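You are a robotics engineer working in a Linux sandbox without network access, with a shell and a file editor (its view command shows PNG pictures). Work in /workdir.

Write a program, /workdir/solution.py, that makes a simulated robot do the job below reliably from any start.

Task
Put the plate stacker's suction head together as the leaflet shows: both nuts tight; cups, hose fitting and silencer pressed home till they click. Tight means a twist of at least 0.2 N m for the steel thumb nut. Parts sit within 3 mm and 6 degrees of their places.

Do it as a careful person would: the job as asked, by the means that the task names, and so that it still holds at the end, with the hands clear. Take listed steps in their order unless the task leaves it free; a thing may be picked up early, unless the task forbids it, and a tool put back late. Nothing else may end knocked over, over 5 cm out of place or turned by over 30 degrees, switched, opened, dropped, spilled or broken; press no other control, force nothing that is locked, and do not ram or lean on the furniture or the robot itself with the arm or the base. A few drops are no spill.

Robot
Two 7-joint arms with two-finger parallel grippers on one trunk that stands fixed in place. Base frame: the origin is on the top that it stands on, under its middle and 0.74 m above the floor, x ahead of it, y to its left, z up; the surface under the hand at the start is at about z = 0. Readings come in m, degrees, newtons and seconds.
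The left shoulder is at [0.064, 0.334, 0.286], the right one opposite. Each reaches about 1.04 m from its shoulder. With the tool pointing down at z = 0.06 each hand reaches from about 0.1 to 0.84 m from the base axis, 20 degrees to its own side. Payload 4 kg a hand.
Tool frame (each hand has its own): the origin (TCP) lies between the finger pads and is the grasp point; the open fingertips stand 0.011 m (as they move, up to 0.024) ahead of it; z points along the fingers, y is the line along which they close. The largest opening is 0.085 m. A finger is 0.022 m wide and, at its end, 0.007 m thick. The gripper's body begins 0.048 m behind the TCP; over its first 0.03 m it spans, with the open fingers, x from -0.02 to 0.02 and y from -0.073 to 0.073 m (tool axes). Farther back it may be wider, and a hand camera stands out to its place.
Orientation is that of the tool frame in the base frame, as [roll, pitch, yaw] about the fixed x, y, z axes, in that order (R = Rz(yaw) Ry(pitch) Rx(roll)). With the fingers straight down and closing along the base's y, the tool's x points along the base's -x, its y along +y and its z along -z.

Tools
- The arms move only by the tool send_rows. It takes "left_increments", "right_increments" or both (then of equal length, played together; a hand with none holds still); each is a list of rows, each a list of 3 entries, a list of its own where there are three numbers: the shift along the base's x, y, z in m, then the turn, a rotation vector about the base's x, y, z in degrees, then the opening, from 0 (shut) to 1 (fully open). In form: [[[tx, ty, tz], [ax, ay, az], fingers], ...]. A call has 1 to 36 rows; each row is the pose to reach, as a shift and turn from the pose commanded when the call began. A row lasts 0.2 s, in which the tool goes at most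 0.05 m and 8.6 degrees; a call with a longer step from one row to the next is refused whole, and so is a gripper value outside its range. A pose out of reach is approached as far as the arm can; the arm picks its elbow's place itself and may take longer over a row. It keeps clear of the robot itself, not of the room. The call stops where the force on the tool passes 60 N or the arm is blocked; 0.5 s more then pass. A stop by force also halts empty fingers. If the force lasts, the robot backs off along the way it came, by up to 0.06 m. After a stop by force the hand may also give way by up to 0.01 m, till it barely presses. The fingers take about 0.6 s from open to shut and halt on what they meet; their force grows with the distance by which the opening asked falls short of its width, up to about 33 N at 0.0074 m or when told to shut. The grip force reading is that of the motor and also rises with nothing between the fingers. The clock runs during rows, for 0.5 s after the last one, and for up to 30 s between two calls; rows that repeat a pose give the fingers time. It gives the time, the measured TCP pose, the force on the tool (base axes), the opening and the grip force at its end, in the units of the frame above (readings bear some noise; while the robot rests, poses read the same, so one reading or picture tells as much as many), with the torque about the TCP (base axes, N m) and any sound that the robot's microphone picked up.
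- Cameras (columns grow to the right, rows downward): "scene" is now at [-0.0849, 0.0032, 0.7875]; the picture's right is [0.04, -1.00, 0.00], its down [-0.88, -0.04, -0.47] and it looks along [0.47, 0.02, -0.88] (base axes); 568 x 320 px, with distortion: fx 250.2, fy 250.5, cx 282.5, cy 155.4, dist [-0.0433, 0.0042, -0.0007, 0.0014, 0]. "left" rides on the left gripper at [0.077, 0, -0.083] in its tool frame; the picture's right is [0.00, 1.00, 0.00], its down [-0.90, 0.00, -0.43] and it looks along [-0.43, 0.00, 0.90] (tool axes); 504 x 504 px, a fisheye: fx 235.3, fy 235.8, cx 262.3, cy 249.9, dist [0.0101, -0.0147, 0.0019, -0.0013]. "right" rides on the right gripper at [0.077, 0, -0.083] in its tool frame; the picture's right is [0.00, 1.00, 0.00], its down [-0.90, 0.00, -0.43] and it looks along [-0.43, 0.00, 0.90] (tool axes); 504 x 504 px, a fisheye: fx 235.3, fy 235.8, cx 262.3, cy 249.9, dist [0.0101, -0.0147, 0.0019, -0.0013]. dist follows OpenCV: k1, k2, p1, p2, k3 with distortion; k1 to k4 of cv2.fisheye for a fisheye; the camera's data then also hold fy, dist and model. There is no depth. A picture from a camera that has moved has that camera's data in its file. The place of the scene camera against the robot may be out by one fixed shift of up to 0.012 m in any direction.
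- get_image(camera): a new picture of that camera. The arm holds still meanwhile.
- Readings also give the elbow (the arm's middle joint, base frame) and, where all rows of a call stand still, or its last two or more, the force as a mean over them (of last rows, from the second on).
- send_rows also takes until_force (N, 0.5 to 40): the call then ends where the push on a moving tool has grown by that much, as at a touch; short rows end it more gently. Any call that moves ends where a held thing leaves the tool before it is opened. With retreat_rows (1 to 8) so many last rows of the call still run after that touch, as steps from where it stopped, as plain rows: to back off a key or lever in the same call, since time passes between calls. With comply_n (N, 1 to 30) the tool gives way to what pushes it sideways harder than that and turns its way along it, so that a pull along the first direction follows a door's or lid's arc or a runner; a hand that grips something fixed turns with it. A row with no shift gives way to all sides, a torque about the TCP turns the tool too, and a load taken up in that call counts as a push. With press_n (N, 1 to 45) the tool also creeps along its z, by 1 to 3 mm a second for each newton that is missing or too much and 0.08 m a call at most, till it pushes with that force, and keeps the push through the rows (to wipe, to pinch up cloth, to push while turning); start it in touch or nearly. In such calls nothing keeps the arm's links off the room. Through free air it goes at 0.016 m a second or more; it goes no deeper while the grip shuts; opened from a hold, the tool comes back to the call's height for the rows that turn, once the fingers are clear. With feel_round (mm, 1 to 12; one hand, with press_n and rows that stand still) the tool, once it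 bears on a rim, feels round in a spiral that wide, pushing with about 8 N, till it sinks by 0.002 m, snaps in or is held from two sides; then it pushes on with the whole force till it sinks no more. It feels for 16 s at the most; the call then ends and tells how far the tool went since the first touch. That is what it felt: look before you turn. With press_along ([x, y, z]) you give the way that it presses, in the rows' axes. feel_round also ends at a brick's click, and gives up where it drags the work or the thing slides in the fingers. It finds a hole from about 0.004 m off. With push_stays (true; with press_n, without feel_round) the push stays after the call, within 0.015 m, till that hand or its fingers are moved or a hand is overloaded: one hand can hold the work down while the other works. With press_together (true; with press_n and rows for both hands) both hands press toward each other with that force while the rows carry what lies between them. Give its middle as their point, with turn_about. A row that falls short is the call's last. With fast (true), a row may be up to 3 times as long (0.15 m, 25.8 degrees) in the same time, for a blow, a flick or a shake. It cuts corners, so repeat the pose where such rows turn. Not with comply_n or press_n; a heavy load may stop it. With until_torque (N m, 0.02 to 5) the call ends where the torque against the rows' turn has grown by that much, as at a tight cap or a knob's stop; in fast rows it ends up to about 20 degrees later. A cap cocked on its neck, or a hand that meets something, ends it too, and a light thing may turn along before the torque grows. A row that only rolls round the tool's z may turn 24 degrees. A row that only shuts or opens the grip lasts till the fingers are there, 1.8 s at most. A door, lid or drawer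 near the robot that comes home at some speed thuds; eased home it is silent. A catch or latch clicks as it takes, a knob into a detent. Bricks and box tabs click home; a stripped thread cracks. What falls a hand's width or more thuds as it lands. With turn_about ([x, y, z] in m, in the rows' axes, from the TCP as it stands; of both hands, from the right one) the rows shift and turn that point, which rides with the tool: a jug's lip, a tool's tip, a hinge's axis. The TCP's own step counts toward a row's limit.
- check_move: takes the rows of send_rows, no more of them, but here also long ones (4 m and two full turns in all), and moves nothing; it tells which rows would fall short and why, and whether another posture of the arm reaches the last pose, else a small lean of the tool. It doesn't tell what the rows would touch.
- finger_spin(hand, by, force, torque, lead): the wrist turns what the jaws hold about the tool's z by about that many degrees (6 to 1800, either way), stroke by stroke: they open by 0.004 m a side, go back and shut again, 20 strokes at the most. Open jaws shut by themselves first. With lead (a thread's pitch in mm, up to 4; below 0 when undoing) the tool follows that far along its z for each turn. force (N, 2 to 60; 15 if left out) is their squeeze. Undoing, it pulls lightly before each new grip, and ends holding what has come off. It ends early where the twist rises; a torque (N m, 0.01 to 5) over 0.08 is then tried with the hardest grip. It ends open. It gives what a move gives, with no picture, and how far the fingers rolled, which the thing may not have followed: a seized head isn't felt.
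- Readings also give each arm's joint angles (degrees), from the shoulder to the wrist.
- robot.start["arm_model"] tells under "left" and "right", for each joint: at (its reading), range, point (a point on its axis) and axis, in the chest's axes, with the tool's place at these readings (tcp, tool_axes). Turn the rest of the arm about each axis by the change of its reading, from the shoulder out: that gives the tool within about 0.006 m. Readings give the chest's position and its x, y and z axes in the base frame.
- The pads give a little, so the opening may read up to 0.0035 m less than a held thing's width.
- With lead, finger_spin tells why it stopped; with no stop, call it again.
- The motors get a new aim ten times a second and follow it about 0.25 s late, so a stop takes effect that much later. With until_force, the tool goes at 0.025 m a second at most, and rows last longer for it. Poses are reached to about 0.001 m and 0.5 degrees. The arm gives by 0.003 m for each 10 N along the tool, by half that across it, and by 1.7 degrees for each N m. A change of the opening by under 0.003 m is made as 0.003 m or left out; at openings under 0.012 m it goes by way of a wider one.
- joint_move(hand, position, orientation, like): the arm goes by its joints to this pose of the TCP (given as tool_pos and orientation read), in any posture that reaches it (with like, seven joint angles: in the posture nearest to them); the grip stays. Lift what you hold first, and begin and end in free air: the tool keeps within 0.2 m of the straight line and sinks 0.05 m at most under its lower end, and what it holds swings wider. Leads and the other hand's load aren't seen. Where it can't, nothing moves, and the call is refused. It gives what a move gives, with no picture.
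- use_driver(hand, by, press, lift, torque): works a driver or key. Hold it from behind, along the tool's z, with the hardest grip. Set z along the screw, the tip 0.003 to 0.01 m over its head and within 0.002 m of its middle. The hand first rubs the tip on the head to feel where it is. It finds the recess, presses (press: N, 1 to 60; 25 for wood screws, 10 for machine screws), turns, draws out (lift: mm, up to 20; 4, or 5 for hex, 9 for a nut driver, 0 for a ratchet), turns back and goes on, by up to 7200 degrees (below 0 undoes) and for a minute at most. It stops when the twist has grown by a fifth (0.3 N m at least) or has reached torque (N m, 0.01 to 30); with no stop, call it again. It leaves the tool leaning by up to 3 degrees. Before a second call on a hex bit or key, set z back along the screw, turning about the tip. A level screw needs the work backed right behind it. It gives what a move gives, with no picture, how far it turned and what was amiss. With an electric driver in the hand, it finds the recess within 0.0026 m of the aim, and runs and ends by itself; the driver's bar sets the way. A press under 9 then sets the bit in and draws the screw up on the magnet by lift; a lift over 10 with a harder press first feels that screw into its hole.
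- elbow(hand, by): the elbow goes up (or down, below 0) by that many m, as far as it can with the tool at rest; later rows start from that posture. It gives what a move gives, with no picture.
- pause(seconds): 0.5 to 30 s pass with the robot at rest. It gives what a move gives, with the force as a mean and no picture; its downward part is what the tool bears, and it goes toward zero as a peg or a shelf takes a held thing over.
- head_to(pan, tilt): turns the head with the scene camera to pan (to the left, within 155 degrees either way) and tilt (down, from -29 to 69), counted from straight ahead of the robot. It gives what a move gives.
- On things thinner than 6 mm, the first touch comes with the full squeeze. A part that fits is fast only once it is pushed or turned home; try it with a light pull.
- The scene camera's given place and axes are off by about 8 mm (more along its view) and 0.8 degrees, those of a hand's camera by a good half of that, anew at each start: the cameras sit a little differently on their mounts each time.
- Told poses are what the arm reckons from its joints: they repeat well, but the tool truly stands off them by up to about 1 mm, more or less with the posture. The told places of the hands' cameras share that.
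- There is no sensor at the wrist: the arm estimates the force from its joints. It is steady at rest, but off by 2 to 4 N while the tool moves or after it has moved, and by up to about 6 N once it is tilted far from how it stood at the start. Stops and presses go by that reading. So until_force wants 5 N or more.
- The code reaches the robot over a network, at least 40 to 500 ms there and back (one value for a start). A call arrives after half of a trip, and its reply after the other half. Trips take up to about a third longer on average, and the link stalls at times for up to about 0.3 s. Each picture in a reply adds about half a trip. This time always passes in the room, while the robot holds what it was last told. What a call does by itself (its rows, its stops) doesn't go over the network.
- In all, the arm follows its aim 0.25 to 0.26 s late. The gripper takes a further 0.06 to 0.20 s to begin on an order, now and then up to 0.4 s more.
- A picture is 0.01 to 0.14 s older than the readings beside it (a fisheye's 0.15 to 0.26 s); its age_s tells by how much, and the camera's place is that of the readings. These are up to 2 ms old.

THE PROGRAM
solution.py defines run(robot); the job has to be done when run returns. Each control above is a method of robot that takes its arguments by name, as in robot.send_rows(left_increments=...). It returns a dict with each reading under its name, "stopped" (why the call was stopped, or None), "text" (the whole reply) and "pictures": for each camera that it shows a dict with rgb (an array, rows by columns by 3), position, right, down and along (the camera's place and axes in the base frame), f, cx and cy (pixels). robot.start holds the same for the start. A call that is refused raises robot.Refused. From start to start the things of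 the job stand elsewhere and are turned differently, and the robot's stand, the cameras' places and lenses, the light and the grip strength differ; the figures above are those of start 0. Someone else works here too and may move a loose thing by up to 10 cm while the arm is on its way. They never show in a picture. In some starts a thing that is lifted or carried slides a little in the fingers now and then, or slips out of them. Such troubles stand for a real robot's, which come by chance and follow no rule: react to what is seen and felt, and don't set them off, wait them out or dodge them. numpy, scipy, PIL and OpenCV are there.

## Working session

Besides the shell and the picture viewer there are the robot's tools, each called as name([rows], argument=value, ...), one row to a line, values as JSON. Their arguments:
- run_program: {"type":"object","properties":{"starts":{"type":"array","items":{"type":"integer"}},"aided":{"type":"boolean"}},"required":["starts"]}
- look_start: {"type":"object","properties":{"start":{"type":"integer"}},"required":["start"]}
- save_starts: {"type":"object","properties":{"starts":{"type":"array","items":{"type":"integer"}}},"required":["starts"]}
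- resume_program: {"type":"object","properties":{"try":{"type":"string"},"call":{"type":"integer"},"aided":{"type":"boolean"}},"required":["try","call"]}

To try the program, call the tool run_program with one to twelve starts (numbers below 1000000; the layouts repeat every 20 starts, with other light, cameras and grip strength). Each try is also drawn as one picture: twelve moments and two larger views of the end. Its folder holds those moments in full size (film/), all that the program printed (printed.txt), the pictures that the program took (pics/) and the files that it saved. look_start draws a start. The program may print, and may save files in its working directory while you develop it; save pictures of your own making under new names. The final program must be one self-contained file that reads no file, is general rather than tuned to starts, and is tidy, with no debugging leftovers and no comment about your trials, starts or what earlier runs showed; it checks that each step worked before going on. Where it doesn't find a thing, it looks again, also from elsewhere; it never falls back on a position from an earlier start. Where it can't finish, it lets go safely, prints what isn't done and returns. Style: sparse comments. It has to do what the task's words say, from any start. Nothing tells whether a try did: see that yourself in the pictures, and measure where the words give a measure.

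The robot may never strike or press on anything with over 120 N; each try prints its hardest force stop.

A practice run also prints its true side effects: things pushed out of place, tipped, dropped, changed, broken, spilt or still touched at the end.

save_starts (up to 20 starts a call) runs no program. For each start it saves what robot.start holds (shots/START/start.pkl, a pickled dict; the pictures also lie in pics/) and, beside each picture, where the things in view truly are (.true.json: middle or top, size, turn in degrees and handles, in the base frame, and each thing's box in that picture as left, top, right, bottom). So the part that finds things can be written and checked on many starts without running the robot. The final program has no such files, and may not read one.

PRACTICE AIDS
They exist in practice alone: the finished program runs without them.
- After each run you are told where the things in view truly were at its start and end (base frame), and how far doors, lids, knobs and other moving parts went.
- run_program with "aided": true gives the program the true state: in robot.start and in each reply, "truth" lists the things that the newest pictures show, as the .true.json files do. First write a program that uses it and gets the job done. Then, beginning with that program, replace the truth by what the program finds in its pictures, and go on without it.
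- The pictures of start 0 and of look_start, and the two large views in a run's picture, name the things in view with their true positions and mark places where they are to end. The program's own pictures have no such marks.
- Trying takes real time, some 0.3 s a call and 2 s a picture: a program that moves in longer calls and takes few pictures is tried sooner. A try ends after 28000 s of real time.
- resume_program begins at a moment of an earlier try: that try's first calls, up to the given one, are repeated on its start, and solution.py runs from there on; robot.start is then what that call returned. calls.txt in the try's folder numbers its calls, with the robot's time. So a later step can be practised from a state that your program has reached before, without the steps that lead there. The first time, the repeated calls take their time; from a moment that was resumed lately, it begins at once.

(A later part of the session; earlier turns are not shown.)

View /tmp/m.png

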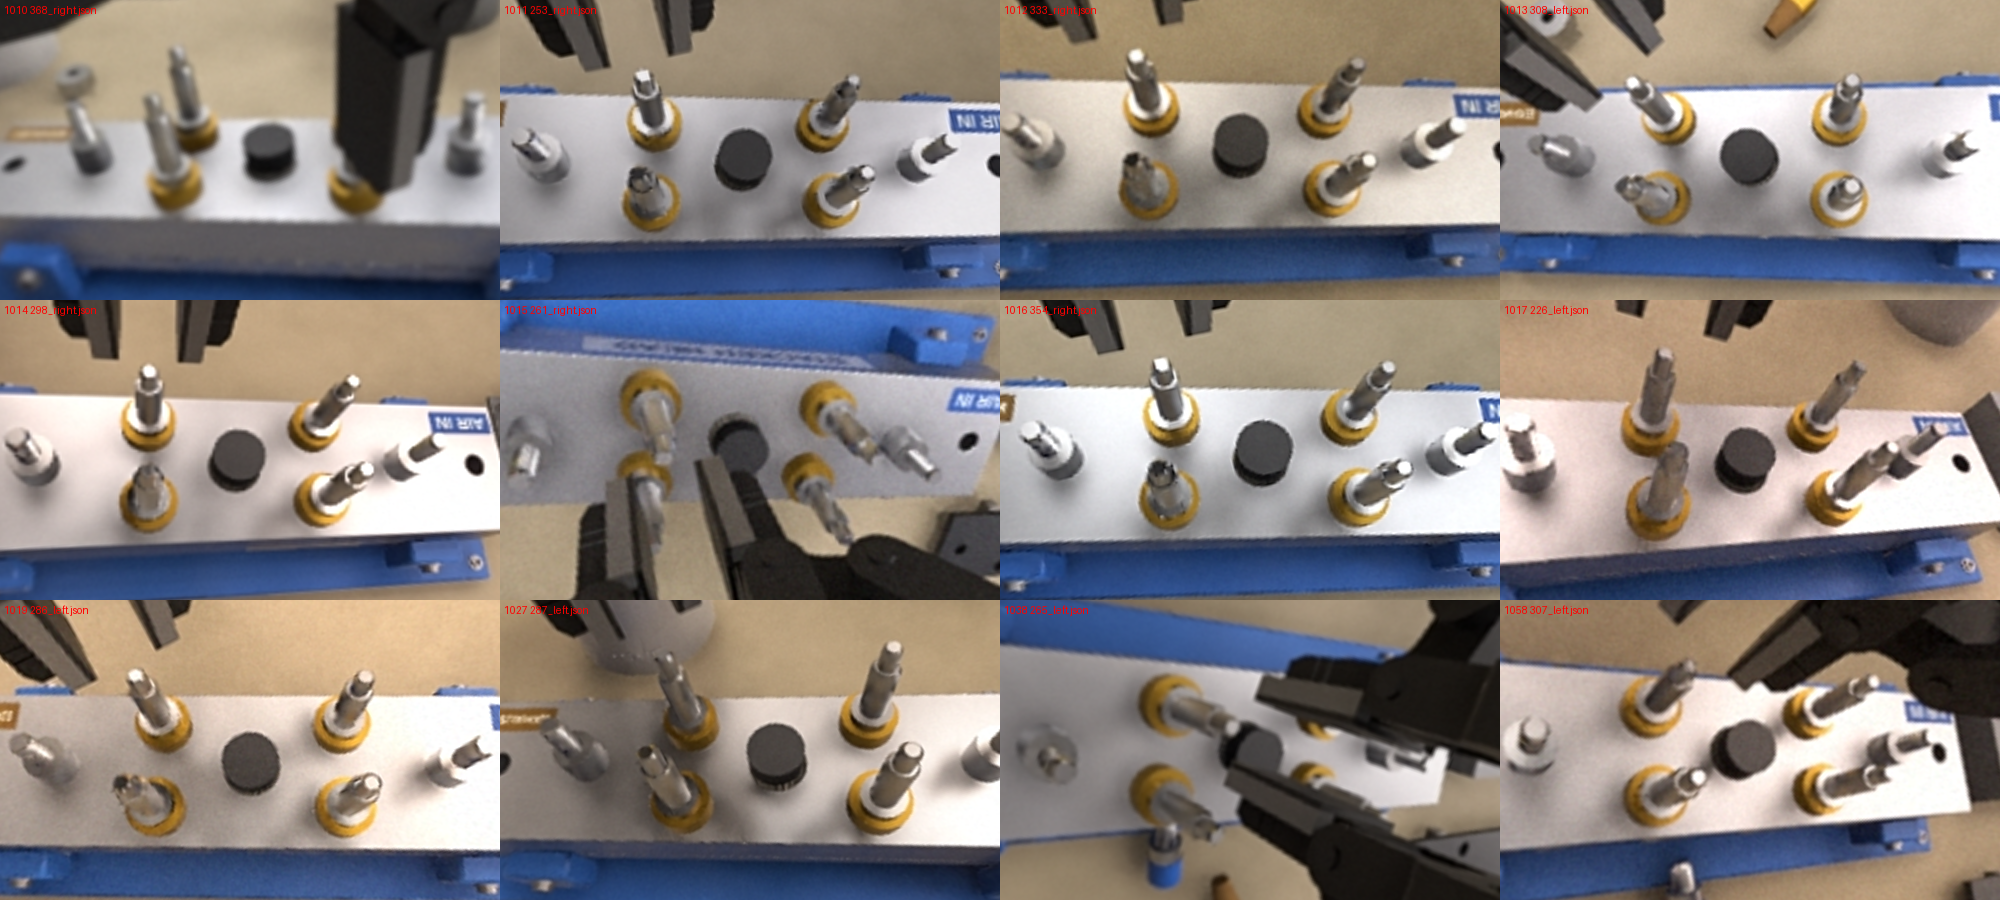

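```bash
cd /workdir; ls runs | sed 's/_start.*//' | uniq -c | tr '\n' ';'; echo; for r in 040; do cat runs/${r}_*/printed.txt | sed 's/^[a-z ]*: //' | sort | uniq -c; grep -l slipped runs/${r}_*/printed.txt | wc -l; done
```

```text
      1 002;      1 003;      1 004;      1 005;      1 006;      1 007;     10 008;      1 009;      1 010;      1 011;      1 012;      1 013;      1 014;      1 015;      1 016;      1 017;      4 018;     12 019;     12 020;     12 021;     12 022;     12 023;     12 024;     12 025;     12 026;     12 027;     12 028;      1 029;      1 030;      4 031;      6 032;     12 033;     12 034;     12 036;     12 037;     12 039;     12 040;
     12 The suction head is assembled.
      1 it is not where it was seen
     14 it slipped out of the fingers
      3 the fingers did not close on it
7
```

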